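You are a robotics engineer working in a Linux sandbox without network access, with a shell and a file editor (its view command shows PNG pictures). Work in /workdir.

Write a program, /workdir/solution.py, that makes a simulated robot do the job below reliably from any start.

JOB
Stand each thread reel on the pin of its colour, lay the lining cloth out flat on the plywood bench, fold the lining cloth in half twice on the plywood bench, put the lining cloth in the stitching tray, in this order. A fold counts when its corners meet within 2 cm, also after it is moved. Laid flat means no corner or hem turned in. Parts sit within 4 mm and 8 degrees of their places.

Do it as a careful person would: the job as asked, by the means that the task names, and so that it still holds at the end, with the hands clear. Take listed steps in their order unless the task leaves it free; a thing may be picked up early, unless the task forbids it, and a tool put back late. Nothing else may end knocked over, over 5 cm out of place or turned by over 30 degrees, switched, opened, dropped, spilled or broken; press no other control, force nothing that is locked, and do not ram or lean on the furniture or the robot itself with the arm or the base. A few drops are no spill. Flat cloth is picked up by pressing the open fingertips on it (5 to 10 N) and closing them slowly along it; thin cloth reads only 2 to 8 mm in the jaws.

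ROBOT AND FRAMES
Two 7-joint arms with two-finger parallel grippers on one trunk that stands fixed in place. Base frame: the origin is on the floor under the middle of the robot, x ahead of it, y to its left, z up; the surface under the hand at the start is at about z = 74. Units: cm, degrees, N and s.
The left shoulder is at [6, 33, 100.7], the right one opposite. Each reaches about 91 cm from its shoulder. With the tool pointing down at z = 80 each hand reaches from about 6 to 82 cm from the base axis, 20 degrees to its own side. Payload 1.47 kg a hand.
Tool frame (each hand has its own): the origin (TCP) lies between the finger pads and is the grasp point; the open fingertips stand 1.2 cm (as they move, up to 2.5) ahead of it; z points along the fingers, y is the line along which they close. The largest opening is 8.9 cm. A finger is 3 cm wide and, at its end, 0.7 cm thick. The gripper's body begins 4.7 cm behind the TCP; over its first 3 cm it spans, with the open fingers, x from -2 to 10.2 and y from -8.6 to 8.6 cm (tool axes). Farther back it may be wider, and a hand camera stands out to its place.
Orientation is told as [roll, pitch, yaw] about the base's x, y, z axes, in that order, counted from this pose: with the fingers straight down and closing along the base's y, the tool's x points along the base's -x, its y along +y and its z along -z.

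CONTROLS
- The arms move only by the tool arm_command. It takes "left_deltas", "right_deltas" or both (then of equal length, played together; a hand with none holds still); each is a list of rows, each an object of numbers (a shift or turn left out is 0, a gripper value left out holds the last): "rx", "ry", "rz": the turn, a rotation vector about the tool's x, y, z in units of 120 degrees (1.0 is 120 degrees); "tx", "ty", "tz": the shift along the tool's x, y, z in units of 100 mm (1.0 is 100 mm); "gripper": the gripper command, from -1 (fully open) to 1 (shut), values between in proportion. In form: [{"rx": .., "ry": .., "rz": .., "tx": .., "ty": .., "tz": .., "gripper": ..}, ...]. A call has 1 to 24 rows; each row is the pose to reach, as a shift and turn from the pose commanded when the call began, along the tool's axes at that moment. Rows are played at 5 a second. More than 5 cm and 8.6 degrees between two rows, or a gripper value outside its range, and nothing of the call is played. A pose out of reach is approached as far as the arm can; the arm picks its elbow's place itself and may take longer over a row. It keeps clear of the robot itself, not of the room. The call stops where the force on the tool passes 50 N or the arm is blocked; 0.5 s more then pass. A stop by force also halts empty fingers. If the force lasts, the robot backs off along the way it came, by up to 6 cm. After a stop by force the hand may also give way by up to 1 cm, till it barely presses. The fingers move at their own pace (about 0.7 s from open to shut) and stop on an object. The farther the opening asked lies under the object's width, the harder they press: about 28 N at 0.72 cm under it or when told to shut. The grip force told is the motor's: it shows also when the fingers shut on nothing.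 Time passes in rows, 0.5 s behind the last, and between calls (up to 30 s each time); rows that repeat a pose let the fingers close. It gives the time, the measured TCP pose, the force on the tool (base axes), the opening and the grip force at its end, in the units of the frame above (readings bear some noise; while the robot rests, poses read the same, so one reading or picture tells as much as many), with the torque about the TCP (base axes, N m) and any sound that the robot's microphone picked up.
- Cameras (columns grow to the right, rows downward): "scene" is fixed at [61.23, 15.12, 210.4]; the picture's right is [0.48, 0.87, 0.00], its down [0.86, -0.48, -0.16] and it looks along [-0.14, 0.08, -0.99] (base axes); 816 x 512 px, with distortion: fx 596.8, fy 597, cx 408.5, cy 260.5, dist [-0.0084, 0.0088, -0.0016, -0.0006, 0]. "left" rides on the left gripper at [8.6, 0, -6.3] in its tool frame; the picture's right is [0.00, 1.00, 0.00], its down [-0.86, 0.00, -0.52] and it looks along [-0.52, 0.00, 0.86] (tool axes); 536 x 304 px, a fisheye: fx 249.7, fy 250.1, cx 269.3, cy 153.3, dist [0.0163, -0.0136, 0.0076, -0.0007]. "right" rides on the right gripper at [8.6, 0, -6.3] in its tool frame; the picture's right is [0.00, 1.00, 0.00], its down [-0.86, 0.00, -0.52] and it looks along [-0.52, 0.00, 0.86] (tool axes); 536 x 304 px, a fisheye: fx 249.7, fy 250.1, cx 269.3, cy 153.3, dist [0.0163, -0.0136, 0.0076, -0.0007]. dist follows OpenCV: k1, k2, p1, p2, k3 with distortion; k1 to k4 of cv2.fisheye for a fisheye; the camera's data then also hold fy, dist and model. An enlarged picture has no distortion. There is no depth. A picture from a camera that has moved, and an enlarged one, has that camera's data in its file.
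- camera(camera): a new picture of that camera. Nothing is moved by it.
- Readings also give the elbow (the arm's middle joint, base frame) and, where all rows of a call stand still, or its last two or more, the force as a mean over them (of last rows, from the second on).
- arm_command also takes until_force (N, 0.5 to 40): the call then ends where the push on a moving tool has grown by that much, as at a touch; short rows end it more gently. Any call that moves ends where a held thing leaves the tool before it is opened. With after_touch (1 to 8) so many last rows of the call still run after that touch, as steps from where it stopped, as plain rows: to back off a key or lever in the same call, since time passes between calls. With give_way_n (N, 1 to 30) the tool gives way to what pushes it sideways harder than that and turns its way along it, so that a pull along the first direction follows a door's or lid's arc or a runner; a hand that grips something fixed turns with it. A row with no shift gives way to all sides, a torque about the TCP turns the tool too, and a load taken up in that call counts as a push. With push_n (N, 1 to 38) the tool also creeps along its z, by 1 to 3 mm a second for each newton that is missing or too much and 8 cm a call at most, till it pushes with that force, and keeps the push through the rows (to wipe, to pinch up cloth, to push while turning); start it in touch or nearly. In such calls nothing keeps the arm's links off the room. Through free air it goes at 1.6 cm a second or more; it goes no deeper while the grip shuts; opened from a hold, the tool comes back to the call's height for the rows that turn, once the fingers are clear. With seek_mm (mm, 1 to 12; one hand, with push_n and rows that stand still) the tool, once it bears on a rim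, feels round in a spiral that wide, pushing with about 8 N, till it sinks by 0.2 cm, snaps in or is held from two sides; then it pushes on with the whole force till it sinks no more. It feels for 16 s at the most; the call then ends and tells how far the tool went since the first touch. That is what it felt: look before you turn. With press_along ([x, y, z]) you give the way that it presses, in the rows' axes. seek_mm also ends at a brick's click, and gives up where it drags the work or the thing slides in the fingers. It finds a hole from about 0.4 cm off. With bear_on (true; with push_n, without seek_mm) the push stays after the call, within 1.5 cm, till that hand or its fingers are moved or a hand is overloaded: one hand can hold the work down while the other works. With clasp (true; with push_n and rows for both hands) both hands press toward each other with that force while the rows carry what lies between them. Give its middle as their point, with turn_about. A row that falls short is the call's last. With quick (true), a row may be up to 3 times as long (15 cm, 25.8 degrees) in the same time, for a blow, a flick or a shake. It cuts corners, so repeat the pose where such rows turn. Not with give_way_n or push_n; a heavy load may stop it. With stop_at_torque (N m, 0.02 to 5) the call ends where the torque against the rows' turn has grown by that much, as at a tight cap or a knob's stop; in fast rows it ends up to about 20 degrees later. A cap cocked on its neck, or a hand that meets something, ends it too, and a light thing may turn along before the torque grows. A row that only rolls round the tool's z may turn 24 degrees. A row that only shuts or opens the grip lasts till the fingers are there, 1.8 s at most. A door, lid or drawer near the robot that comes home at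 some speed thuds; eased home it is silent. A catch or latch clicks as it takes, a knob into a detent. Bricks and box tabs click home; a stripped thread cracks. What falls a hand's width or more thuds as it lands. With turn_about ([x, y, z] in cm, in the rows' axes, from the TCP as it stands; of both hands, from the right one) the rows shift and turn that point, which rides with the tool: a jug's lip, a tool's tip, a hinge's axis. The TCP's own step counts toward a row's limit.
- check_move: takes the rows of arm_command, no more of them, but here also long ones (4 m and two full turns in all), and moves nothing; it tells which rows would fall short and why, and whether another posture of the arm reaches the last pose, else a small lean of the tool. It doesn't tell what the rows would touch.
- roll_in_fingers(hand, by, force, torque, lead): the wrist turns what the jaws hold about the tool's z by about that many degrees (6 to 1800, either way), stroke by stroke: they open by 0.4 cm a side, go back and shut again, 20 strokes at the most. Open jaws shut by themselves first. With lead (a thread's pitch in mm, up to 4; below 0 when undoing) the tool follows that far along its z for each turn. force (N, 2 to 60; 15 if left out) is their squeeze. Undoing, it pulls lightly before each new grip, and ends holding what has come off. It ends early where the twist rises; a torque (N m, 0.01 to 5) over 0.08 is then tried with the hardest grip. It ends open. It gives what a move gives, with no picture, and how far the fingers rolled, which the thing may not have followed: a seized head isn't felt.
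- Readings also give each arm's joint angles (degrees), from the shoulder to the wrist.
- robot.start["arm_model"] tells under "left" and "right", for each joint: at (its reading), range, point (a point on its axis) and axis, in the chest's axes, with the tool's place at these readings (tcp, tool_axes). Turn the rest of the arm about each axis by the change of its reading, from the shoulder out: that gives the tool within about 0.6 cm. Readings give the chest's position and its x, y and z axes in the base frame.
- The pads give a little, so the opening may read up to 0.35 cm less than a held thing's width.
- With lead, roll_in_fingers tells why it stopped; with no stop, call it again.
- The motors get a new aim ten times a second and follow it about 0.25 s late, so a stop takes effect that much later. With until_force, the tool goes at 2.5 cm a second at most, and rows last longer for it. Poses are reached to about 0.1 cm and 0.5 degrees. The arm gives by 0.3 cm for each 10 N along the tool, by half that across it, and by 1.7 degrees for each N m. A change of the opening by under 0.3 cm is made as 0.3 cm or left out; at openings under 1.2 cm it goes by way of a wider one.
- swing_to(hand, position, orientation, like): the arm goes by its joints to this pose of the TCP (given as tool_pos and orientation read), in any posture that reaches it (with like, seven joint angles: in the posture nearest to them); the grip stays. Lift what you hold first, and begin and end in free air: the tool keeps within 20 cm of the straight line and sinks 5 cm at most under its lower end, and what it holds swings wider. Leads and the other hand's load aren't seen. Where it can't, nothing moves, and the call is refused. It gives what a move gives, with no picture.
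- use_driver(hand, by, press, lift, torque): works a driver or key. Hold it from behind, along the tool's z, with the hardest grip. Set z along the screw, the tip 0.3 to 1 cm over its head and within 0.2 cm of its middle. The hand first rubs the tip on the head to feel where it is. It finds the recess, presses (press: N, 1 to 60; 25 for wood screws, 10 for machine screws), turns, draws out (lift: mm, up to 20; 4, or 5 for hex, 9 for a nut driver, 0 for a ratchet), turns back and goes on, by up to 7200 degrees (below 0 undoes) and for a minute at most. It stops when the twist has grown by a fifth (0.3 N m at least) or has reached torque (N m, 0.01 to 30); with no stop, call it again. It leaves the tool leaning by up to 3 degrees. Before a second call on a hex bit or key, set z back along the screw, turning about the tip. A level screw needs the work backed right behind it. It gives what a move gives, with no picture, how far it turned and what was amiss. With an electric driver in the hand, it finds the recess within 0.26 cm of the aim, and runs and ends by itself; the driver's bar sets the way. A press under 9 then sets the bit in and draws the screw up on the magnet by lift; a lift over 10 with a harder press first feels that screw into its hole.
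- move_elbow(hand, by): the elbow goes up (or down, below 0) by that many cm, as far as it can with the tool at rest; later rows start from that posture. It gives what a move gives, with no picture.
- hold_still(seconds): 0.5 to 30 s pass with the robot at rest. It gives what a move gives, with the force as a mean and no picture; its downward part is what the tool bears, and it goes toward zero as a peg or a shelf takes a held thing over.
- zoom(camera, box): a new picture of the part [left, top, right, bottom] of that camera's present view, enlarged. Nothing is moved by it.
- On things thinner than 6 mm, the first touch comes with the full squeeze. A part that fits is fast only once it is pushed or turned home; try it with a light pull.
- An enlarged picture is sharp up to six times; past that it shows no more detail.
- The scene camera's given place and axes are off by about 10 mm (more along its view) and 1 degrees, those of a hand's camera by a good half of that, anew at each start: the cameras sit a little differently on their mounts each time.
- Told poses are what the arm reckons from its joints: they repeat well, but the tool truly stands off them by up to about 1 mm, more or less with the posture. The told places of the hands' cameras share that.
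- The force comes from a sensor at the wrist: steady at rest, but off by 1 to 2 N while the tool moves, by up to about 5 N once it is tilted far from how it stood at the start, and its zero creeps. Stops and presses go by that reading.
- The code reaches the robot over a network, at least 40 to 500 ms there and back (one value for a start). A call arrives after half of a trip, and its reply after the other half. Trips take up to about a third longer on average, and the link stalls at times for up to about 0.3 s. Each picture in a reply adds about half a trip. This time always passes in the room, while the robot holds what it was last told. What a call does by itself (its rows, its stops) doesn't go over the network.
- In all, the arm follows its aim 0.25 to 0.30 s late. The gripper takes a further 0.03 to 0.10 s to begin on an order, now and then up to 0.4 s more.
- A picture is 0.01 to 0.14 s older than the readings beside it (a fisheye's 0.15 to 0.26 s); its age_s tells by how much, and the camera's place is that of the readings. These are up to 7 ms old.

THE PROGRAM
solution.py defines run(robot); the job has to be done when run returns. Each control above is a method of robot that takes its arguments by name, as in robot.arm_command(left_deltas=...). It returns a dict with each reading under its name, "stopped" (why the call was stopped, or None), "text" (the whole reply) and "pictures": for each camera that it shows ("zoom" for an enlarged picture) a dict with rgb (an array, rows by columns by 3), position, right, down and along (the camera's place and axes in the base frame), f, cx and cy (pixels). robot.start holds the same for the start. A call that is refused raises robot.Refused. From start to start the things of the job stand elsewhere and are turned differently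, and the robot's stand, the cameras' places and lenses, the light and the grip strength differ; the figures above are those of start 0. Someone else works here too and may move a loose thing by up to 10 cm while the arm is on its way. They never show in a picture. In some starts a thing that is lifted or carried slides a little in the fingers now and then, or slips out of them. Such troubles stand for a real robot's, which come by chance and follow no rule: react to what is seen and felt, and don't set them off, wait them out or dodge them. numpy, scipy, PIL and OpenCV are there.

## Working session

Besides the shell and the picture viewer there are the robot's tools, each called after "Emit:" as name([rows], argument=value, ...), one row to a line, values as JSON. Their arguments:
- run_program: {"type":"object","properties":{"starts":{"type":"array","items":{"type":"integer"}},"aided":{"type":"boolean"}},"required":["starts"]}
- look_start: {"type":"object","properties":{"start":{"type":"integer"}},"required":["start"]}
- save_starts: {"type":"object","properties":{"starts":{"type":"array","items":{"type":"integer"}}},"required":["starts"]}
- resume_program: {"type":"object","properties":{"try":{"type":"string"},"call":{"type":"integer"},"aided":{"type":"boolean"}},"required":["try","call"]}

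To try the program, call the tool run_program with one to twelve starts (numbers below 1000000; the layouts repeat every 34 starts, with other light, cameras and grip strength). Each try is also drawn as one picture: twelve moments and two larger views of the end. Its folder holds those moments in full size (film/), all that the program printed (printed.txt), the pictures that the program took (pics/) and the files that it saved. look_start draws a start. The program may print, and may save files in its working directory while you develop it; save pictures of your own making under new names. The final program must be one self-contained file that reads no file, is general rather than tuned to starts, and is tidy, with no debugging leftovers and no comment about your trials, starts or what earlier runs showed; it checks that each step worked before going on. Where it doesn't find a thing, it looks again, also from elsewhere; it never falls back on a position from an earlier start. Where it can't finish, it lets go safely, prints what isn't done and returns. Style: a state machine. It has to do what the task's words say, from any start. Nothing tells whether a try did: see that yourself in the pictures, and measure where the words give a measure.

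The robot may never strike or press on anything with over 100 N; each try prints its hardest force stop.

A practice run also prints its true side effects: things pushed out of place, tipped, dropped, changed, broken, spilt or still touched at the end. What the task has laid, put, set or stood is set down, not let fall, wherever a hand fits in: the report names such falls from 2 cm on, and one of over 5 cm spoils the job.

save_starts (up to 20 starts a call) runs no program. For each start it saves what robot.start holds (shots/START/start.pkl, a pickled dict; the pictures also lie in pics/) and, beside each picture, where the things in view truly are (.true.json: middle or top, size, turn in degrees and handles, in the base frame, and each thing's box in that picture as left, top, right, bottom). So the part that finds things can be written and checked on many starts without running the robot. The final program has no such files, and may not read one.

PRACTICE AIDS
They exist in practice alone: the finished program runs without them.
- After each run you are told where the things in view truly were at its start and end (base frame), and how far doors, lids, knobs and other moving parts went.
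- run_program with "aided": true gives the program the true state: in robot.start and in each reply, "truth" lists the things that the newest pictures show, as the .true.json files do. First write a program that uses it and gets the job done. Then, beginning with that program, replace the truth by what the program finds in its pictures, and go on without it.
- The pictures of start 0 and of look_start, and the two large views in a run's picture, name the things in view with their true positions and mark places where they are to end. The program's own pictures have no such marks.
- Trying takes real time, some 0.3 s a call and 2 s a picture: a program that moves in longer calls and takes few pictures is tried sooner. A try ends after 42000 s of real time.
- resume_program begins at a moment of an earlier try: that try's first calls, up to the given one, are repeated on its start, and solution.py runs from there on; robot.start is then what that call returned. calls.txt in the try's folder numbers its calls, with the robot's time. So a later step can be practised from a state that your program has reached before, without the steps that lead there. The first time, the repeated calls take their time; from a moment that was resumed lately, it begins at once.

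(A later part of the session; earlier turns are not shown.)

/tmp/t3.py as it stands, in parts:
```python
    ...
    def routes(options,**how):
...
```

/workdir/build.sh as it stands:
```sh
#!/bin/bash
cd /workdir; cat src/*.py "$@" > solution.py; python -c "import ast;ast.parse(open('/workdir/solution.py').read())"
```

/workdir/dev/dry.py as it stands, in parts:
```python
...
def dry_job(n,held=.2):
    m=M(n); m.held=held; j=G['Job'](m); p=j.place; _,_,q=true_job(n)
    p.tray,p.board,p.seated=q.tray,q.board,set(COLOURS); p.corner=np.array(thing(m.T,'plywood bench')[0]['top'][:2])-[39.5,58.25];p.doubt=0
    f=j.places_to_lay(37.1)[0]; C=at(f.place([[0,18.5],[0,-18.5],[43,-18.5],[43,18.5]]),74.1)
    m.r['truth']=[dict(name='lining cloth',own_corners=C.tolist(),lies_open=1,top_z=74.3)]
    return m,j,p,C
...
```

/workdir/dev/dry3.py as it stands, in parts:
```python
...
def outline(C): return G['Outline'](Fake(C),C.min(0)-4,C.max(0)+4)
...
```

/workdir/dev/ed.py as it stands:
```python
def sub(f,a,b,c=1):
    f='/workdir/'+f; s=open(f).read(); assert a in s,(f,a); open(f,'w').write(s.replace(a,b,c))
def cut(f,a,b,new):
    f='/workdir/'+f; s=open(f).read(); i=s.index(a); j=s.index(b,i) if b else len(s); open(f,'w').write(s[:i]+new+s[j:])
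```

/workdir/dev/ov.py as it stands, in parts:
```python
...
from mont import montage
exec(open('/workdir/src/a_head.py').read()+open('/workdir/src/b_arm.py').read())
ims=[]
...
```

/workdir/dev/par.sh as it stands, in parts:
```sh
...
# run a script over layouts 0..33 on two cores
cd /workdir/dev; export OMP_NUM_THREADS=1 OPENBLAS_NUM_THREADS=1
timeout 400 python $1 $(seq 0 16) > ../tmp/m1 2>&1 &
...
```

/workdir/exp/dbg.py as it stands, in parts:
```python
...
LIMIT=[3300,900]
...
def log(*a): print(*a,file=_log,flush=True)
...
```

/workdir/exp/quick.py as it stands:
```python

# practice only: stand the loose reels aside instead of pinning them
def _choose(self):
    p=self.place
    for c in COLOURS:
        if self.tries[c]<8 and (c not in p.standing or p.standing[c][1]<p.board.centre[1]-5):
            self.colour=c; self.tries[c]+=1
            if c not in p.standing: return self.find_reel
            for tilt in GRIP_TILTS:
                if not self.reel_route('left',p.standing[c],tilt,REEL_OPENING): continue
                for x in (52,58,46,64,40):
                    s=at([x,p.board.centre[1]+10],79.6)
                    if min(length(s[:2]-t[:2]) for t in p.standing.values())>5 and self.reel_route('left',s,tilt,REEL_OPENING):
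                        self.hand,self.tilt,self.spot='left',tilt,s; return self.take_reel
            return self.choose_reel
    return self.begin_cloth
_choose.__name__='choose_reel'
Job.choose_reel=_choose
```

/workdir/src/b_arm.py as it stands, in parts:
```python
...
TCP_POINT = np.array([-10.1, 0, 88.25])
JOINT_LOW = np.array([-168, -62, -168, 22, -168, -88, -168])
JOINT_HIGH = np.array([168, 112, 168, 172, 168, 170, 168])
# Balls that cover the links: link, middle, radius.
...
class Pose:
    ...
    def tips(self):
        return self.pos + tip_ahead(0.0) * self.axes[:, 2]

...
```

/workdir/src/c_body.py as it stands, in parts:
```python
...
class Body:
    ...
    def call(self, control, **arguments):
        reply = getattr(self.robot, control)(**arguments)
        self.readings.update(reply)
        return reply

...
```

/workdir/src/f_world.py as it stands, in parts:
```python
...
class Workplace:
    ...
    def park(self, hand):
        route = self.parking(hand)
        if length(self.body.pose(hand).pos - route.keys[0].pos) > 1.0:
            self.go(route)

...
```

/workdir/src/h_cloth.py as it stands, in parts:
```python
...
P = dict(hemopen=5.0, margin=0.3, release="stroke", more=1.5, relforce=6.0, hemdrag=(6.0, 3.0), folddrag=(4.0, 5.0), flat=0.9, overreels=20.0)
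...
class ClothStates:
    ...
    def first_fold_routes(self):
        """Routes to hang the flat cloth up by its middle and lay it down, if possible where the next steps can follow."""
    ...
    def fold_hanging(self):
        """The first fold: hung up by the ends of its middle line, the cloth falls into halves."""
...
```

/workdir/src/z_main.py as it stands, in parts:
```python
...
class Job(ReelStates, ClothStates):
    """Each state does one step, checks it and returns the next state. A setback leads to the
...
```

```bash
cd /workdir && python - <<'EOF'
import sys,re; sys.path.insert(0,'/workdir/dev')
from ed import *
sub('src/b_arm.py','JOINT_LOW = np.array([-168, -62, -168,','JOINT_LOW = np.array([-168, -62, -80,')
sub('src/b_arm.py','JOINT_HIGH = np.array([168, 112, 168,','JOINT_HIGH = np.array([168, 112, 80,')
EOF
cat > exp/x7.py <<'EOF'

LIMIT[:]=[2500,3000]
_rng=np.random.default_rng()
_c=lambda *a:a[_rng.integers(len(a))]
_hems=[0]
def draw():
    c=_c; rel=c('stroke','stroke','plain')
    P.update(hemopen=c(4.,5.),margin=c(0.2,1.3),release=rel,more=c(.8,2.),relforce=c(4.,8.),hemlean=0. if rel=='stroke' else c(0.,-25.),flat=.9 if _hems[0]<5 else 1.6)
    log('PARAM',P)
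draw()
_look=Job.look_at_cloth
def _look2(self):
    n=_look(self)
    if n is None: log('DONE'); self.folds,n=0,self.lift_cloth; _hems[0]=1
    if n==self.fold_hanging and _hems[0]<3: n=self.relay_cloth; self.tries['hems']=0
    draw()
    return n
_look2.__name__='look_at_cloth'
Job.look_at_cloth=_look2
_relay=Job.relay_cloth
def _relay2(self):
    n=_relay(self)
    if n==self.look_at_cloth: _hems[0]+=1
    return n
_relay2.__name__='relay_cloth'
Job.relay_cloth=_relay2
_td=Job.trail_down
def _td2(self,routes,speed):
    _td(self,routes,speed); self.body.call('camera',camera=routes[0].hand)
Job.trail_down=_td2
_rl=Job.release
def _rl2(self,down,opened,opening):
    if len(down)==1: self.body.call('camera',camera=next(iter(down)))
    _rl(self,down,opened,opening)
Job.release=_rl2
MOST_SECONDS=9000
EOF
./build.sh exp/dbg.py && cd dev && HEMS=1 python dry7.py 31 7 2>&1 | cut -c1-300; cd .. && ./build.sh exp/dbg.py exp/quick.py exp/x7.py
```

```text
31 | lane [30.  4.]/0 free 3.6,1.4 | lay dir0 run50 l[20, 31](3s) | near dir180 run47 l[0, 28](1s) | f1 dir-180 run29 l[20, 21](3s) at[52.  3.] | NoWay('no clear way for the left arm')
7 | lane [31.  6.]/-4 free 3.4,0.4 | lay dir-172 run36 l[0, 20](9s) | near dir176 run47 l[0, 28](2s) | f1 dir172 run29 l[20, 21](2s) at[52.  6.] | f2 l l1(0s) | drag l l2 turn2 top84 sw2(0s)
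```

```bash
cd /workdir && ./build.sh exp/dbg.py && cd dev && cat > /tmp/t5.py <<'EOF'
import sys; sys.path.insert(0,'/workdir/dev')
from dry7 import *
m,j,p,C=dry_job(31,.3); C=C[:,:2]; j.cloth=outline(C); park(p)
R=j.first_fold_routes()
for r in R:
    if r.hand=='left': print(r.postures[::3].round()); print([(k.tips.round(),round(k.heading),np.round(k.lean)) for k in r.keys])
j.first_fold_routes=lambda:R
ac=m.arm_command
def a(**k): r=ac(**k); print(np.round(r['left_joint angles']),np.round(r['left_tool_pos'])); return r
m.arm_command=a
j.fold_hanging()
EOF
python /tmp/t5.py 2>&1 | cut -c1-900
```

```text
[[ 12.   4.   0. 123.   9.  52.  96.]
 [ 12.  15.   1. 128.  12.  35.  93.]
 [ 12.  11.   0. 127.  10.  41.  94.]
 [ 12.   1.  -0. 120.   8.  58.  97.]
 [ 11.  11.  -1. 103.   8.  63.  97.]
 [ 10.  30.  -1.  77.   8.  68.  96.]
 [ 10.  37.  -1.  69.   8.  73.  97.]
 [ 12.  21.  -1. 102.   8.  52.  96.]
 [ 16.   9.   0. 138.   9.  15.  97.]
 [ 18.   6.   3. 158.  11.  -5. 100.]
 [ 13.  -6.   9. 165.   4.   0. 108.]
 [ 14. -27.   7. 160.   6.  25. 107.]]
[(array([52., 21., 89.]), 90, array([ 0., -7.])), (array([52., 21., 74.]), 90, array([ 0., -7.])), (array([52., 21., 96.]), 90, array([ 0., -7.])), (array([73., 19., 95.]), 90, array([ 6., -8.])), (array([70., 19., 92.]), 90, array([ 0., -7.])), (array([66., 19., 90.]), 90, array([ 0., -7.])), (array([51., 19., 78.]), 90, array([20., -7.])), (array([43., 19., 75.]), 90, array([20., -7.])), (array([42., 19., 76.]), 90, array([20., -7.])), (array([42., 19., 89.]), 90, array([20., -7.]))]
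[ 12.  11.   0. 127.  10.  40.  94.] [52. 21. 83.]
[ 12.  18.   1. 129.  12.  33.  92.] [52. 21. 78.]
[ 11.  20.   1. 129.  13.  30.  91.] [52. 21. 76.]
[ 11.  20.   1. 129.  13.  30.  92.] [52. 21. 77.]
[10. 37. -1. 65.  8. 71. 96.] [72. 20. 98.]
[ 17.   9.   1. 148.   9.   2.  99.] [50. 20. 80.]
[ 18.   6.   5. 162.  11.  -9. 101.] [42. 20. 77.]
[ 22.   3.   3. 164.  14.  -8. 100.] [41. 20. 78.]
[ 147.   43. -125.  156.   56.   42.   71.] [41. 20. 91.]
```

```bash
cd /workdir; ls; ls src exp dev; wc -l src/*.py; cat build.sh
```

```text
__pycache__
build.sh
dev
exp
old
pics
runs
shots
solution.py
src
start0
tmp
dev:
acc.py
c1.py
c2.py
c3.py
common.py
cs.py
d2.py
diag.py
dry.py
dry3.py
dry4.py
dry5.py
dry6.py
dry7.py
e15.py
e2.py
ed.py
ev.py
f1.py
fr.py
hc.py
hg.py
ikfit.py
ins.py
lay.py
lib.py
looks.py
ly.py
mkres.py
mock.py
mockc.py
mockd.py
mockl.py
mont.py
moved.py
mp.py
mz.py
ns.py
outl.py
ov.py
par.sh
pics.py
pk.py
plan34.py
rack.py
recal.py
rl.py
room.py
s1.py
s2.py
s3.py
seat.py
seq.py
sl.py
slide.py
sp.py
sq.py
st.py
t1.py
tab.py
tips.py
tops_data.py
tops_stat.py
tops_test.py
tr.py
tri.py
trp.py
two.py
why.py
zs.py

exp:
dbg.py
e1.py
e2.py
e3.py
quick.py
reelonly.py
res.py
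x1.py
x2.py
x3.py
x4.py
x5.py
x6.py
x7.py
y1.py
y2.py
y3.py
y4.py
y5.py
y6.py
y7.py
y8.py
y9.py

src:
a_head.py
b_arm.py
c_body.py
d_view.py
e_find.py
e_outline.py
f_world.py
g_reels.py
h_cloth.py
z_main.py
    73 src/a_head.py
   223 src/b_arm.py
   276 src/c_body.py
   143 src/d_view.py
   232 src/e_find.py
   142 src/e_outline.py
   245 src/f_world.py
   384 src/g_reels.py
   540 src/h_cloth.py
    58 src/z_main.py
  2316 total
#!/bin/bash
cd /workdir; cat src/*.py "$@" > solution.py; python -c "import ast;ast.parse(open('/workdir/solution.py').read())"
```

```bash
cd /workdir; cat src/h_cloth.py
```

```text
# ---------------------------------------------------------------- states: the cloth

PINCH_OPENING, RIDGE_OPENING = 5.5, 5.0
FINGER_THICKNESS, CORNER_INSET = 0.7, 2.0
OVER_DEPTH, DRAG_DEPTH = 4.4, 6.5  # how much of an edge is swept up to fold it over, and to drag the cloth
ARM_GIVE = 0.035  # cm for each newton
TOUCH = 15.0  # N, ends a move that meets something unforeseen
CLOTH_AREA = CLOTH_SIDES[0] * CLOTH_SIDES[1]
P = dict(hemopen=5.0, margin=0.3, release="stroke", more=1.5, relforce=6.0, hemdrag=(6.0, 3.0), folddrag=(4.0, 5.0), flat=0.9, overreels=20.0)


@dataclass(frozen=True)
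class Pinch:
    """Both fingers pressed on the cloth, to meet at a spot. They move evenly; or one stays on the
    spot, higher by a step, while the other sweeps toward it."""
    spot: np.ndarray
    sweep: np.ndarray
    opening: float
    force: float = 10.0
    step: float = None

    def pose(self, turn, opening, z):
        if self.step is None:
            return turn.touching(at(self.spot, z), opening)
        tip = math.degrees(math.asin(self.step / (max(opening, 2.0) + 2 * FINGER_THICKNESS)))
        return turn.leaning(tip * self.sweep).touching(at(self.spot - opening / 2 * self.sweep, z), opening)

    @staticmethod
    def at_side(corners, k, depth, step):
        """The pinch that sweeps up all layers of a folded cloth at the middle of a side."""
        inward = across(unit(corners[k - 3] - corners[k]))
        return Pinch(side_middles(corners)[k] + depth * inward, inward, depth + 1.5, 20.0, step)


def side_middles(corners):
    return (corners + np.roll(corners, -1, 0)) / 2


def rectangle(low, high):
    return np.array([low, (high[0], low[1]), high, (low[0], high[1])], float)


def filling(low, high):
    """Points all over a rectangle."""
    return np.stack(np.meshgrid(*np.linspace(low, high, 15).T), -1).reshape(-1, 2)


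def trail(hang, first, last):
    """Runs and heights by which a hanging cloth is laid down: it is dragged when its hem first
    touches, so that this trails, and again at last."""
    touch = hang + first + last
    return [(touch + 1.5, hang + 1.5), (touch - 1.5, hang - 1.5), (touch - 1.5 - first, hang - 3.5), (last + 3.0, 2.9), (0.0, 0.0)]


def distinct(frames, costs, count):
    """The numbers of the cheapest frames that differ from each other."""
    best = []
    for k in np.argsort(costs)[:600]:
        if len(best) < count and all(length(frames[k].centre - frames[b].centre) + abs(frames[k].yaw - frames[b].yaw) / 4 > 3.2 for b in best):
            best.append(k)
    return best


def legs(routes, first, last=None):
    """The key poses of routes, as legs for all their hands."""
    return [{route.hand: route.keys[k] for route in routes} for k in range(len(routes[0].keys))[first:last]]


def cheapest(plans):
    return min(filter(None, plans), key=total_price, default=[])


class ClothStates:
    """The states that lay the cloth out, fold it and put it in the tray."""

    def begin_cloth(self):
        self.place.heap = []
        self.fallback = self.recover_cloth
        return self.look_at_cloth

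    def look_at_cloth(self):
        """Tells from the cloth's outline how far the job has come, and so what is next."""
        last, self.cloth = self.cloth, self.place.cloth_outline()
        seen = self.folds_seen()
        if seen is None or seen > self.folds:
            self.folds = self.cloth_steps = 0
            gain = self.cloth.area - (last.area if last else 0.0)
            self.tries["stuck"] = 0 if gain > 0.04 * self.cloth.area else self.tries["stuck"] + 1
            return self.relay_cloth
        self.folds, self.cloth_steps = seen, seen + 1 + (seen == 2 and self.place.in_tray(self.cloth.rim))
        return (self.fold_hanging, self.fold_over, self.drag_to_tray, None)[self.cloth_steps - 1]

    def folds_seen(self):
        """How often the cloth is neatly folded, 0 if it lies flat; None if it is neither."""
        sides = self.cloth.sides
        for halved in itertools.product((0, 1), (0, 1)):
            folds = sum(halved)
            wanted = np.tile(np.divide(CLOTH_SIDES, np.exp2(halved)), 2)
            off = min(np.abs(np.roll(sides, k) - wanted).max() for k in (0, 1))
            if max(off, self.cloth.unevenness) < (P["flat"], 2.5, 3.5)[folds]:
                return folds
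        return None

    # Taking hold of it and letting go.

    def cloth_routes(self, options, **how):
        if not all(options.values()):
            return []
        if len(options) == 1:
            how["other"] = self.place.parking(OTHER[next(iter(options))]).postures
        return self.body.routes_together(options, PINCH_OPENING, self.place.blocks(), **how)

    def pinch_options(self, hand, pinches, outboard, onward, most_tilt=42):
        """The ways to take one of some pinches and go on, best with the camera outboard; onward
        yields costs and further poses for a pinch and a turn of the tool."""
        grips = []
        tilts = [tilt for tilt in (0, 7, -7, 16, -16, 28, -28, 42, -42) if abs(tilt) <= most_tilt]
        for (rank, pinch), side, tilt in itertools.product(enumerate(pinches), (90, -90), tilts):
            heading = bearing(pinch.sweep) + side
            turn = self.body.arm[hand].unwound(Pose.tilted(at(pinch.spot, BENCH_Z), heading, tilt))
            grip = pinch.pose(turn, pinch.opening, BENCH_Z)
            grips.append((abs(tilt) + 40 * rank + 10 * (way(heading) @ outboard < 0), [grip.at_height(TRAVEL_Z), grip], (pinch, turn)))
        clear = [route.keys for route in self.body.routes(hand, grips, PINCH_OPENING, self.place.blocks()) if route.room > 0]
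        grips = sorted((grip for grip in grips if any(grip[1] is keys for keys in clear)), key=lambda grip: grip[0])
        return [(cost + more, keys + poses, note) for cost, keys, note in grips[:9] for more, poses in onward(*note)]

    def press(self, grips, openings):
        """Puts the fingers down on the cloth. grips: for each hand a pinch and the turn of the
        tool. Returns the poses aimed at, and the height to which each hand has to go for its force."""
        body = self.body

        def poses(z):
            return {hand: pinch.pose(turn, openings[hand], z) for hand, (pinch, turn) in grips.items()}

        if any(body.pose(hand).tips[2] > BENCH_Z + 3.0 for hand in grips):
            body.move({**poses(BENCH_Z + 1.8), "open": openings}, until_force=TOUCH)
        free = {hand: body.force(hand)[2] for hand in grips}
        body.move(poses(BENCH_Z), speed=4.0)
        return poses(BENCH_Z), {
            hand: BENCH_Z + ARM_GIVE * np.clip(body.force(hand)[2] - free[hand] - pinch.force, -20.0, 10.0 * (pinch.step is None))
            for hand, (pinch, _) in grips.items()}

    def pinch(self, grips):
        """Presses the open fingers on the cloth, shuts them along the bench and eases off."""
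        aims, heights = self.press(grips, {hand: pinch.opening for hand, (pinch, _) in grips.items()})
        count = round(4 + 1.4 * max(pinch.opening for pinch, _ in grips.values()))
        tracks = {}
        for hand, (pinch, turn) in grips.items():
            openings = [pinch.opening, *np.linspace(pinch.opening, 0.0, count), 0.0, 0.0]
            tracks[hand] = [(pinch.pose(turn, opening, heights[hand] if opening > 0.3 else BENCH_Z + 0.2), opening)
                            for opening in openings]
        self.holding = {**self.holding, **grips}
        self.body.check(self.body.play(tracks, aims))
        self.note_holds()

    def note_holds(self):
        self.holding = {hand: grip for hand, grip in self.holding.items() if self.body.opening(hand) > 0.05}

    def take(self, routes):
        """Goes to the beginning of routes and pinches the cloth there. Returns whether all hands hold it."""
        for hand in set(HANDS) - {route.hand for route in routes}:
            self.place.park(hand)
        for route in sorted(routes, key=lambda route: -route.keys[0].pos[0]):
            self.place.go(route)
        self.body.move({**{route.hand: route.keys[1].raised(7.0) for route in routes},
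                        "open": {route.hand: route.note[0].opening for route in routes}})
        self.pinch({route.hand: route.note for route in routes})
        return len(self.holding) == len(routes)

    def spread(self, grips):
        """Presses the shut fingers down and opens them along the bench, which draws flat what they held."""
        aims, heights = self.press(grips, dict.fromkeys(grips, 0.0))
        tracks = {}
        for hand, (pinch, turn) in grips.items():
            z = heights[hand]
            steps = [(opening, z) for opening in (0.0, *np.linspace(1.3, pinch.opening, 9))]
            steps += [(pinch.opening, height) for height in (z, z + 1.0, *np.linspace(z + 4.0, TRAVEL_Z - 2.0, 4))]
            tracks[hand] = [(pinch.pose(turn, opening, height), opening) for opening, height in steps]
        self.holding = {}
        self.body.check(self.body.play(tracks, aims))

    def release(self, down, opened, opening):
        """Opens the fingers slowly on their way from one pose to another, and takes them up."""
        self.holding = {}
        self.body.check(self.body.play({hand: [(down[hand].blend(pose, t), opening * t) for t in (*np.linspace(0.3, 1.0, 5), 1.0, 1.0)]
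                                        for hand, pose in opened.items()}))
        self.body.move({**{hand: pose.raised(5.0) for hand, pose in opened.items()}, "speed": 6.0},
                       {hand: pose.at_height(TRAVEL_Z) for hand, pose in opened.items()})

    def trailing(self, hand, goal, back, turn, hang, drags, lean, z, opening):
        """The poses to lower a hanging cloth to a goal so that it trails out behind, and to leave it."""
        arm = self.body.arm[hand]
        *high, low, _ = trail(hang, *drags)
        poses = [arm.reaching(at(goal + run * back, z + height), turn.heading, turn.lean) for run, height in high]
        turn = turn.leaning(lean * back)
        opened = turn.touching(at(goal - (opening / 2 - 0.75) * back, z), opening)
        return poses + [turn.touching(at(goal + low[0] * back, z + low[1])), turn.touching(at(goal, z)), opened, opened.at_height(TRAVEL_Z)]

    def hang_routes(self, pinches, drift, goal, swing, **trailing):
        """Routes for both hands to take two pinches, hang the cloth up with a drift, swing it and
        lay it down with their middle at a goal."""
        middle, plans = np.mean([pinch.spot for pinch in pinches], 0), []
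        for hands in (HANDS, HANDS[::-1]):
            options = {}
            for hand, pinch in zip(hands, pinches):
                def onward(pinch, turn, hand=hand):
                    up = self.body.arm[hand].reaching(at(pinch.spot + drift, BENCH_Z + trailing["hang"] + 2.5), turn.heading, turn.lean)
                    end = Frame(goal, swing).place(pinch.spot - middle)
                    yield 0.0, [up] + self.trailing(hand, end, turn=turn.turned(swing, turn.pos), **trailing)

                options[hand] = self.pinch_options(hand, [pinch], pinch.spot - middle, onward)
            plans.append(self.cloth_routes(options))
        return cheapest(plans)

    def trail_down(self, routes, speed):
        """Follows routes that end by trailing, till the fingers are down."""
        *hung, touch, drag, low, down, _, _ = legs(routes, 2)
        self.body.move(*hung, {"wait": 0.6}, speed=1.4 * speed)
        self.body.move(touch, drag, low, speed=speed)
        self.body.move(down, until_force=TOUCH)

    # Laying it out.

    def places_to_lay(self, width):
        """Frames for the cloth's near edge on the bare bench, the best first."""
        place = self.place
        shape = filling((0.0, -width / 2), (CLOTH_SIDES[int(width < np.mean(CLOTH_SIDES))], width / 2))
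        frames = [Frame(place.corner + [ahead, aside], turn) for ahead in (3.0, 5.5, 8.0, 11.0, 14.0)
                  for aside in np.arange(45.0, 95.0) for turn in range(-20, 21, 4)]
        points = np.array([frame.place(shape) for frame in frames])
        free = place.bare(points).min(1)
        costs = (5 * np.maximum(3.0 - free, 0) - 0.3 * np.minimum(free, 7.0) + 0.3 * np.abs(points[..., 0].min(1) - 29.0)
                 + np.array([abs(frame.yaw) / 5 + abs(frame.centre[1]) / 10 for frame in frames]))
        return [frames[k] for k in distinct(frames, costs, 12)]

    def hem_routes(self, a, b):
        """Routes to lift the cloth by two ridges just inside the ends of a clean hem and lay it out again."""
        width = min(CLOTH_SIDES, key=lambda side: abs(side - length(b.corner - a.corner)))
        depth, along = sum(CLOTH_SIDES) - width, unit(b.corner - a.corner)
        inward = across(along) * np.sign(across(along) @ (self.cloth.rim.mean(0) - a.corner))
        opening = P["hemopen"]
        reach = opening + FINGER_THICKNESS + P["margin"]
        pinches = []
        for tip, on in ((a, along), (b, -along)):
            edge = max(tip.ways, key=lambda edge: edge @ on)
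            sweep = across(edge) * np.sign(across(edge) @ inward)
            pinches.append(Pinch(tip.corner + CORNER_INSET * edge + (reach - opening / 2) * sweep, sweep, opening))
        for frame, drags, away in itertools.product(self.places_to_lay(width), (P["hemdrag"], (4.0, 0.0)), (False, True)):
            back = frame.axes[0] * (-1 if away else 1)
            swing = wrap(bearing(back) - bearing(inward))
            if abs(swing) < 100 and self.place.bare(frame.place(filling((0.0, -width / 2), (depth, width / 2)))).min() > 0.5:
                routes = self.hang_routes(pinches, 0.5 * depth * inward, frame.place([depth - reach if away else reach, 0.0]), swing,
                                          back=back, hang=depth - reach, drags=drags, lean=P.get("hemlean", 0.0), z=BENCH_Z + 0.4, opening=reach + 0.5)
                if routes:
                    return routes
        return []

    def relay_cloth(self):
        """Lays the cloth out anew by a clean hem, if one shows; best by the hem that trailed last."""
        cloth = self.cloth
        hems = [pair for pair in itertools.combinations(cloth.tips, 2) if cloth.worth(*pair) > 3.3 and cloth.area > 0.6 * CLOTH_AREA]
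        hems.sort(key=lambda pair: -cloth.worth(*pair) - 0.02 * (pair[0].point + pair[1].point) / 2 @ self.trailed)
        routes = next(filter(None, (self.hem_routes(*hem) for hem in hems[:2])), None)
        if not routes or self.tries["hems"] > 2:
            self.tries["hems"] = 0
            return self.lift_cloth
        self.tries["hems"] += 1
        if not self.take(routes):
            self.spread({route.hand: route.note for route in routes})
            return self.look_at_cloth
        self.trail_down(routes, 16.0)
        low, down, opened = legs(routes, -4, -1)
        self.trailed = unit(low["left"].tips[:2] - down["left"].tips[:2])
        if P["release"] == "stroke":
            self.spread({hand: (Pinch(pose.tips[:2], across(way(pose.heading)) * np.sign(across(way(pose.heading)) @ self.trailed),
< truncated lines 278-302 >
...ward(end)))]

            inward = toward * across(along)
            pinches = [Pinch(tip.point + (CORNER_INSET + skew / 40) * along + 4.0 * inward, way(skew) @ [inward, along], PINCH_OPENING, step=0.0)
                       for skew in (0.0, 40.0)]
            options[hand] = self.pinch_options(hand, pinches, -np.add(*tip.ways), onward)
        return self.cloth_routes(options)

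    def lift_choices(self):
        """Yields lists of ways to take the cloth, the best first: by two tips, or else by one."""
        cloth = self.cloth
        pairs = [pair for pair in itertools.combinations(cloth.tips, 2) if length(pair[0].point - pair[1].point) > 17]
        pairs.sort(key=lambda pair: -cloth.worth(*pair))
        stuck = self.tries["stuck"] % 4 if cloth.area < 0.8 * CLOTH_AREA else 0
        for pair in pairs[stuck // 2:8] if stuck < 3 else []:
            yield [dict(zip(HANDS, pair)), dict(zip(HANDS, pair[::-1]))]
        for tip in sorted(cloth.tips, key=lambda tip: -tip.quality):
            yield [{hand: tip} for hand in HANDS]

    def lift_cloth(self):
        """Takes the cloth by what look like the ends of an edge, holds it up and stretches it."""
        body = self.body
        hang = self.places_to_lay(CLOTH_SIDES[0])[0].place([24.0, 0.0])
        routes = next(filter(None, (cheapest(self.lift_routes(tips, hang) for tips in ways) for ways in self.lift_choices())), None)
        if not routes:
            raise Setback("no hand can take the lining cloth")
        if not self.take(routes):
            missed = {route.hand: route.note for route in routes if route.hand not in self.holding}
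            body.move({hand: body.pose(hand).raised(4.0) for hand in missed})
            self.pinch({hand: (replace(pinch, spot=pinch.spot + 2.0 * unit(self.cloth.rim.mean(0) - pinch.spot)), turn)
                        for hand, (pinch, turn) in missed.items()})
        if len(self.holding) < len(routes):
            raise Setback("the lining cloth is not in the fingers")
        body.move(*legs(routes, 2))
        if len(routes) == 2:
            spare = (np.hypot(*CLOTH_SIDES) - 6.0 - length(routes[0].keys[-1].tips - routes[1].keys[-1].tips)) / 2
            body.attempt({route.hand: route.keys[-1].shifted([0.0, SIDE[route.hand] * spare]) for route in routes}, until_force=2.5)
        return self.lay_cloth

    def lay_routes(self, frame, width, away, drags):
        """Routes to trail the hanging cloth out in a frame, away from the robot or toward it."""
        hem = width + 2 * CORNER_INSET
        span = CLOTH_SIDES[int(hem < np.mean(CLOTH_SIDES))]
        back = frame.axes[0] * (-1 if away else 1)
        options = {}
        for hand in self.holding:
            arm, here = self.body.arm[hand], self.body.pose(hand)
            goal = frame.place([span - 3.0 if away else 3.0, SIDE[hand] * width / 2])
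            options[hand] = []
            for lean, aside in itertools.product((0, 14, 28, 42, 56), (0, 20, -20)):
                turn = Pose(here.pos, here.heading + frame.yaw, tuple(lean * way(arm.outward(goal)) + aside * frame.axes[1]))
                poses = self.trailing(hand, goal, back, turn, span - 3.0 + 4.0 * (hem < 32.0), drags, 0.0, BENCH_Z + 0.7, 6.0)
                options[hand].append((lean + abs(aside), [here, here, *poses]))
        return self.cloth_routes(options, onward=True)

    def lay_cloth(self):
        """Lowers the hanging cloth while drawing it along; best so that its free hem comes to lie near the robot."""
        body = self.body
        self.note_holds()
        if not self.holding:
            return self.recover_cloth
        for hand in set(HANDS) - set(self.holding):
            self.place.park(hand)
        held = length(body.pose("left").tips - body.pose("right").tips) - 0.8 if len(self.holding) == 2 else 0.0
        frames = self.places_to_lay(np.clip(held + 2 * CORNER_INSET, *CLOTH_SIDES))
        widths = sorted({min(held, side + 1.0 - 2 * CORNER_INSET) for side in CLOTH_SIDES}, reverse=True)
        ways = [(frame, width, away, drags) for width in widths for away in (True, False) for frame in frames[:6]
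                for drags in ((6.0, 3.0), (4.0, 0.0))]
        ways += [(frame, widths[-1], False, (0.0, -6.0)) for frame in frames]
        routes = next(filter(None, (self.lay_routes(*how) for how in ways)), None)
        if not routes:
            raise Setback("there is no way to lay the lining cloth down")
        self.trail_down(routes, 16.0)
        self.trailed = unit(routes[0].keys[2].tips[:2] - routes[0].keys[-3].tips[:2])
        self.release(*legs(routes, -3, -1), 6.0)
        return self.look_at_cloth

    # Folding it.

    def places_for_strip(self, half, lie):
        """Yields costs, frames and trailing ways for the once folded cloth, whose fold has some bearing now.
        A frame's x runs along it toward the tray. Cheap is what is handy and leads straight into the tray."""
        place = self.place
        shape = np.vstack([filling(-half, half), [(half[0] + 3.0, -2.0), (half[0] + 3.0, 2.0)]])
        frames = [Frame(place.corner + [ahead, aside], yaw) for ahead in np.arange(14.0, 45.0, 2.5)
                  for aside in np.arange(45.0, 100.0, 1.5) for yaw in range(-130, -49, 8)]
        free = place.bare(np.array([frame.place(shape) for frame in frames])).min(1)
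        frames, costs = list(itertools.compress(frames, free > 0.3)), 10 * np.maximum(2.5 - free[free > 0.3], 0)
        costs += [self.entries(frame.place([-DRAG_DEPTH, 0.0]), frame.axes[0])[0][0] / 2 + abs(wrap(2 * (frame.yaw - lie))) / 6
                  for frame in frames]
        shoulders = [self.body.arm[hand].shoulder[:2] for hand in HANDS]
        costs += [2 * max(length(frame.place([-DRAG_DEPTH, 0.0]) - shoulders[1]) - 64.0, 0.0) for frame in frames]
        for side in (1, -1):
            wrists = np.array([frame.place([(end * (half[0] - CORNER_INSET), -side * (half[1] + 6.5)) for end in (-1, 1)]) for frame in frames])
            reach = length(wrists.reshape(-1, 2, 2) - shoulders)
            landing = np.array([frame.place(filling((-half[0], side * half[1]), (half[0], side * (half[1] + 9.0)))) for frame in frames])
            total = (costs + (8 * np.maximum(29.0 - reach, 0) + 3 * np.maximum(reach - 67.0, 0)).sum(1)
                     + 10 * np.maximum(1.0 - place.bare(landing.reshape(-1, 225, 2)).min(1), 0))
            yield from ((total[k], frames[k], side * frames[k].axes[1]) for k in distinct(frames, total, 10))

    def first_fold_routes(self):
        """Routes to hang the flat cloth up by its middle and lay it down, if possible where the next steps can follow."""
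        corners, sides = self.cloth.corners, self.cloth.sides
        choices = []
        for k in (0, 1):
            crease = side_middles(corners)[k::2]
            half, lie = np.array([length(crease[1] - crease[0]) / 2, sides[k::2].mean() / 4]), bearing(crease[1] - crease[0])
            pinches = [Pinch(end + CORNER_INSET * unit(crease.mean(0) - end), across(way(lie)), RIDGE_OPENING) for end in crease]
            choices += [(cost + 60 * abs(way(lie)[0]), frame, back, half, lie, pinches) for cost, frame, back in self.places_for_strip(half, lie)]
        choices.sort(key=lambda choice: choice[0])
        for foresight, (_, frame, back, half, lie, pinches) in itertools.product((True, False), choices):
            if not foresight or self.over_routes(frame.place(rectangle(-half, half)), 1, True):
                routes = self.hang_routes(pinches, np.zeros(2), frame.centre - (half[1] - RIDGE_OPENING / 2) * back,
                                          wrap(2 * (frame.yaw - lie)) / 2, back=back, hang=2 * half[1] - RIDGE_OPENING / 2,
                                          drags=P["folddrag"], lean=20.0, z=BENCH_Z + 0.5, opening=3.5)
                if routes:
                    return routes
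        return []

    def fold_hanging(self):
        """The first fold: hung up by the ends of its middle line, the cloth falls into halves."""
        routes = self.first_fold_routes()
        self.tries["pinches"] += 1
        if not routes or self.tries["pinches"] > 3:
            self.tries["pinches"] = 0
            return self.relay_cloth
        if not self.take(routes):
            self.spread({route.hand: route.note for route in routes})
            return self.look_at_cloth
        self.folds, self.tries["pinches"], self.tries["hems"] = 1, 0, 0
        self.trail_down(routes, 10.0)
        self.release(*legs(routes, -3, -1), 3.5)
        return self.look_at_cloth

    def over_routes(self, corners, k, foresight):
        """Routes for a hand to take the middle of a strip's end and lay it on the other end; with
        foresight only if the cloth can then be dragged into the tray."""
        pinch, far = Pinch.at_side(corners, k, OVER_DEPTH, 0.17), across(unit(corners[k - 2] - corners[k - 1]))
        goal = side_middles(corners)[k - 2] - (OVER_DEPTH - 0.7) * far
        ahead = unit(goal - pinch.spot)

        def onward(_, turn):
            end = turn.turned(wrap(bearing(far) - bearing(pinch.sweep)), turn.pos)
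            opened = end.touching(at(goal, BENCH_Z + 0.7), 3.0)
            yield 0.0, [turn.touching(at(pinch.spot + 0.5 * ahead, BENCH_Z + 2.5)), turn.touching(at(pinch.spot + 8.0 * ahead, BENCH_Z + 10.0)),
                        end.touching(at(goal - 12.0 * ahead, BENCH_Z + 10.0)), end.touching(at(goal - 2.3 * ahead, BENCH_Z + 3.5)),
                        end.touching(at(goal, BENCH_Z + 0.7)), opened, opened.at_height(TRAVEL_Z)]

        folded = np.array([side_middles(corners)[k - 1], side_middles(corners)[k - 3], corners[k - 2], corners[k - 1]])
        if foresight and not self.drag_routes(folded, 0):
            return []
        return cheapest(self.cloth_routes({hand: self.pinch_options(hand, [pinch], way(0.0), onward, 16)}) for hand in HANDS)

    def fold_over(self):
        """The second fold: the end nearer to the tray is laid on the other, so that the fold faces the tray."""
        corners, sides = self.cloth.corners, self.cloth.sides
        short = int(np.argmin(sides[:2] + sides[2:]))
        ends = sorted((short, short + 2), key=lambda k: length(side_middles(corners)[k] - self.place.tray.centre))
        routes = next(filter(None, (self.over_routes(corners, k, foresight) for foresight in (True, False) for k in ends)), None)
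        if not routes:
            return self.lift_cloth
        if not self.take(routes):
            raise Setback("the lining cloth is not in the fingers")
        self.folds, self.crease = 2, -routes[0].note[0].sweep
        up, *over, down, opened, _ = legs(routes, 2)
        self.body.move({**up, "speed": 6.0}, *over, speed=12.0)
        self.body.move(down, until_force=TOUCH)
        self.release(down, opened, 3.0)
        return self.look_at_cloth

    # Putting it away.

    def entries(self, spot, forward):
        """For the tray's sides: how much a drag from a spot has to turn to come in there, the way out
        over that side, the point outside it to come by, and the side's number; the least turn first."""
        tray, found = self.place.tray, []
        for quarter in range(4):
            back = way(tray.yaw + 90 * quarter)
            gate = tray.place(TRAY_BAY) + (BAY_TO_OUTSIDE[quarter] + 5.5) * back
            chord = bearing(gate - spot)
            turn = abs(wrap(chord - bearing(forward))) + abs(wrap(bearing(-back) - chord))
            found.append((turn + P["overreels"] * (quarter == 1), back, gate, quarter))
        return sorted(found, key=lambda entry: entry[0])

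    def drag_routes(self, corners, k):
        """Routes for a hand to take the folded cloth at the middle of a side and drag it over the tray's rim."""
        pinch, bay = Pinch.at_side(corners, k, DRAG_DEPTH, 0.25), self.place.tray.place(TRAY_BAY)
        span = length(side_middles(corners)[k - 2] - side_middles(corners)[k])
        for turning_needed, back, gate, quarter in self.entries(pinch.spot, -pinch.sweep):
            half, over = TRAY_BAY_HALF[quarter % 2], (SEATED_TOP_Z if quarter == 1 else TRAY_RIM_Z) + 6.5
            goal = bay - (half - DRAG_DEPTH - min(3.0, 2 * half - span - 2.5)) * back
            third = length(gate - pinch.spot) / 3
            curve = BPoly(np.array([pinch.spot, pinch.spot - third * pinch.sweep, gate + third * back, gate])[:, None], [0.0, 1.0])
            path = [(curve(t), BENCH_Z + z, unit(curve(t, 1))) for t, z in zip(np.linspace(0.2, 1.0, 5), (4.0, 4.0, 4.0, 7.0, 10.0))]
            path += [(gate - 7.0 * back, over, -back), (bay + (half - 3.5) * back, over, -back), (goal + 3.0 * back, TRAY_FLOOR_Z + 5.0, -back),
                     (goal - 0.5 * back, TRAY_FLOOR_Z + 4.5, -back), (goal, TRAY_FLOOR_Z + 0.7, -back)]

            def onward(_, turn, path=path, goal=goal, back=back):
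                poses = [turn.leaning(-15.0 * pinch.sweep).touching(at(pinch.spot - 0.5 * pinch.sweep, BENCH_Z + 2.5))]
                for point, z, forward in path:
                    leaning = turn.turned(wrap(bearing(forward) - bearing(-pinch.sweep)), turn.pos).leaning(30.0 * forward)
                    poses.append(leaning.touching(at(point, z)))
                opened = poses[-1].touching(at(goal - 2.2 * back, TRAY_FLOOR_Z + 0.7), 5.0)
                yield 0.0, poses + [opened, opened.at_height(TRAVEL_Z)]

            routes = turning_needed < 130 and cheapest(
                self.cloth_routes({hand: self.pinch_options(hand, [pinch], way(0.0), onward, 16)}) for hand in HANDS)
            if routes:
                return routes
        return []

    def drag_to_tray(self):
        """Drags the folded cloth by its last fold, so that it hangs no more than the rim demands."""
        corners = self.cloth.corners
        routes = self.drag_routes(corners, int(np.argmax(side_middles(corners) @ self.crease)))
        if not routes:
            return self.lift_cloth
        if not self.take(routes):
            raise Setback("the lining cloth is not in the fingers")
        up, *along, down, opened, _ = legs(routes, 2)
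        self.body.move({**up, "speed": 6.0}, *along, speed=9.0)
        self.body.move(down, until_force=TOUCH)
        self.release(down, opened, 5.0)
        return self.look_at_cloth

    def recover_cloth(self):
        """After a setback: a hanging cloth is laid down, a low one let go; then hands up and another look."""
        body = self.body
        self.note_holds()
        self.tries["hanging"] += 1
        if any(body.pose(hand).pos[2] > TRAVEL_Z for hand in self.holding) and self.tries["hanging"] % 3:
            return self.lay_cloth
        if self.holding:
            body.attempt({hand: body.pose(hand).at_height(BENCH_Z + 4.0) for hand in self.holding}, until_force=8)
        body.move({"open": dict.fromkeys(HANDS, PINCH_OPENING), "wait": 0.6})
        self.holding = {}
        for hand in HANDS:
            body.withdraw(hand, TRAVEL_Z, self.place.blocks())
        return self.look_at_cloth
```

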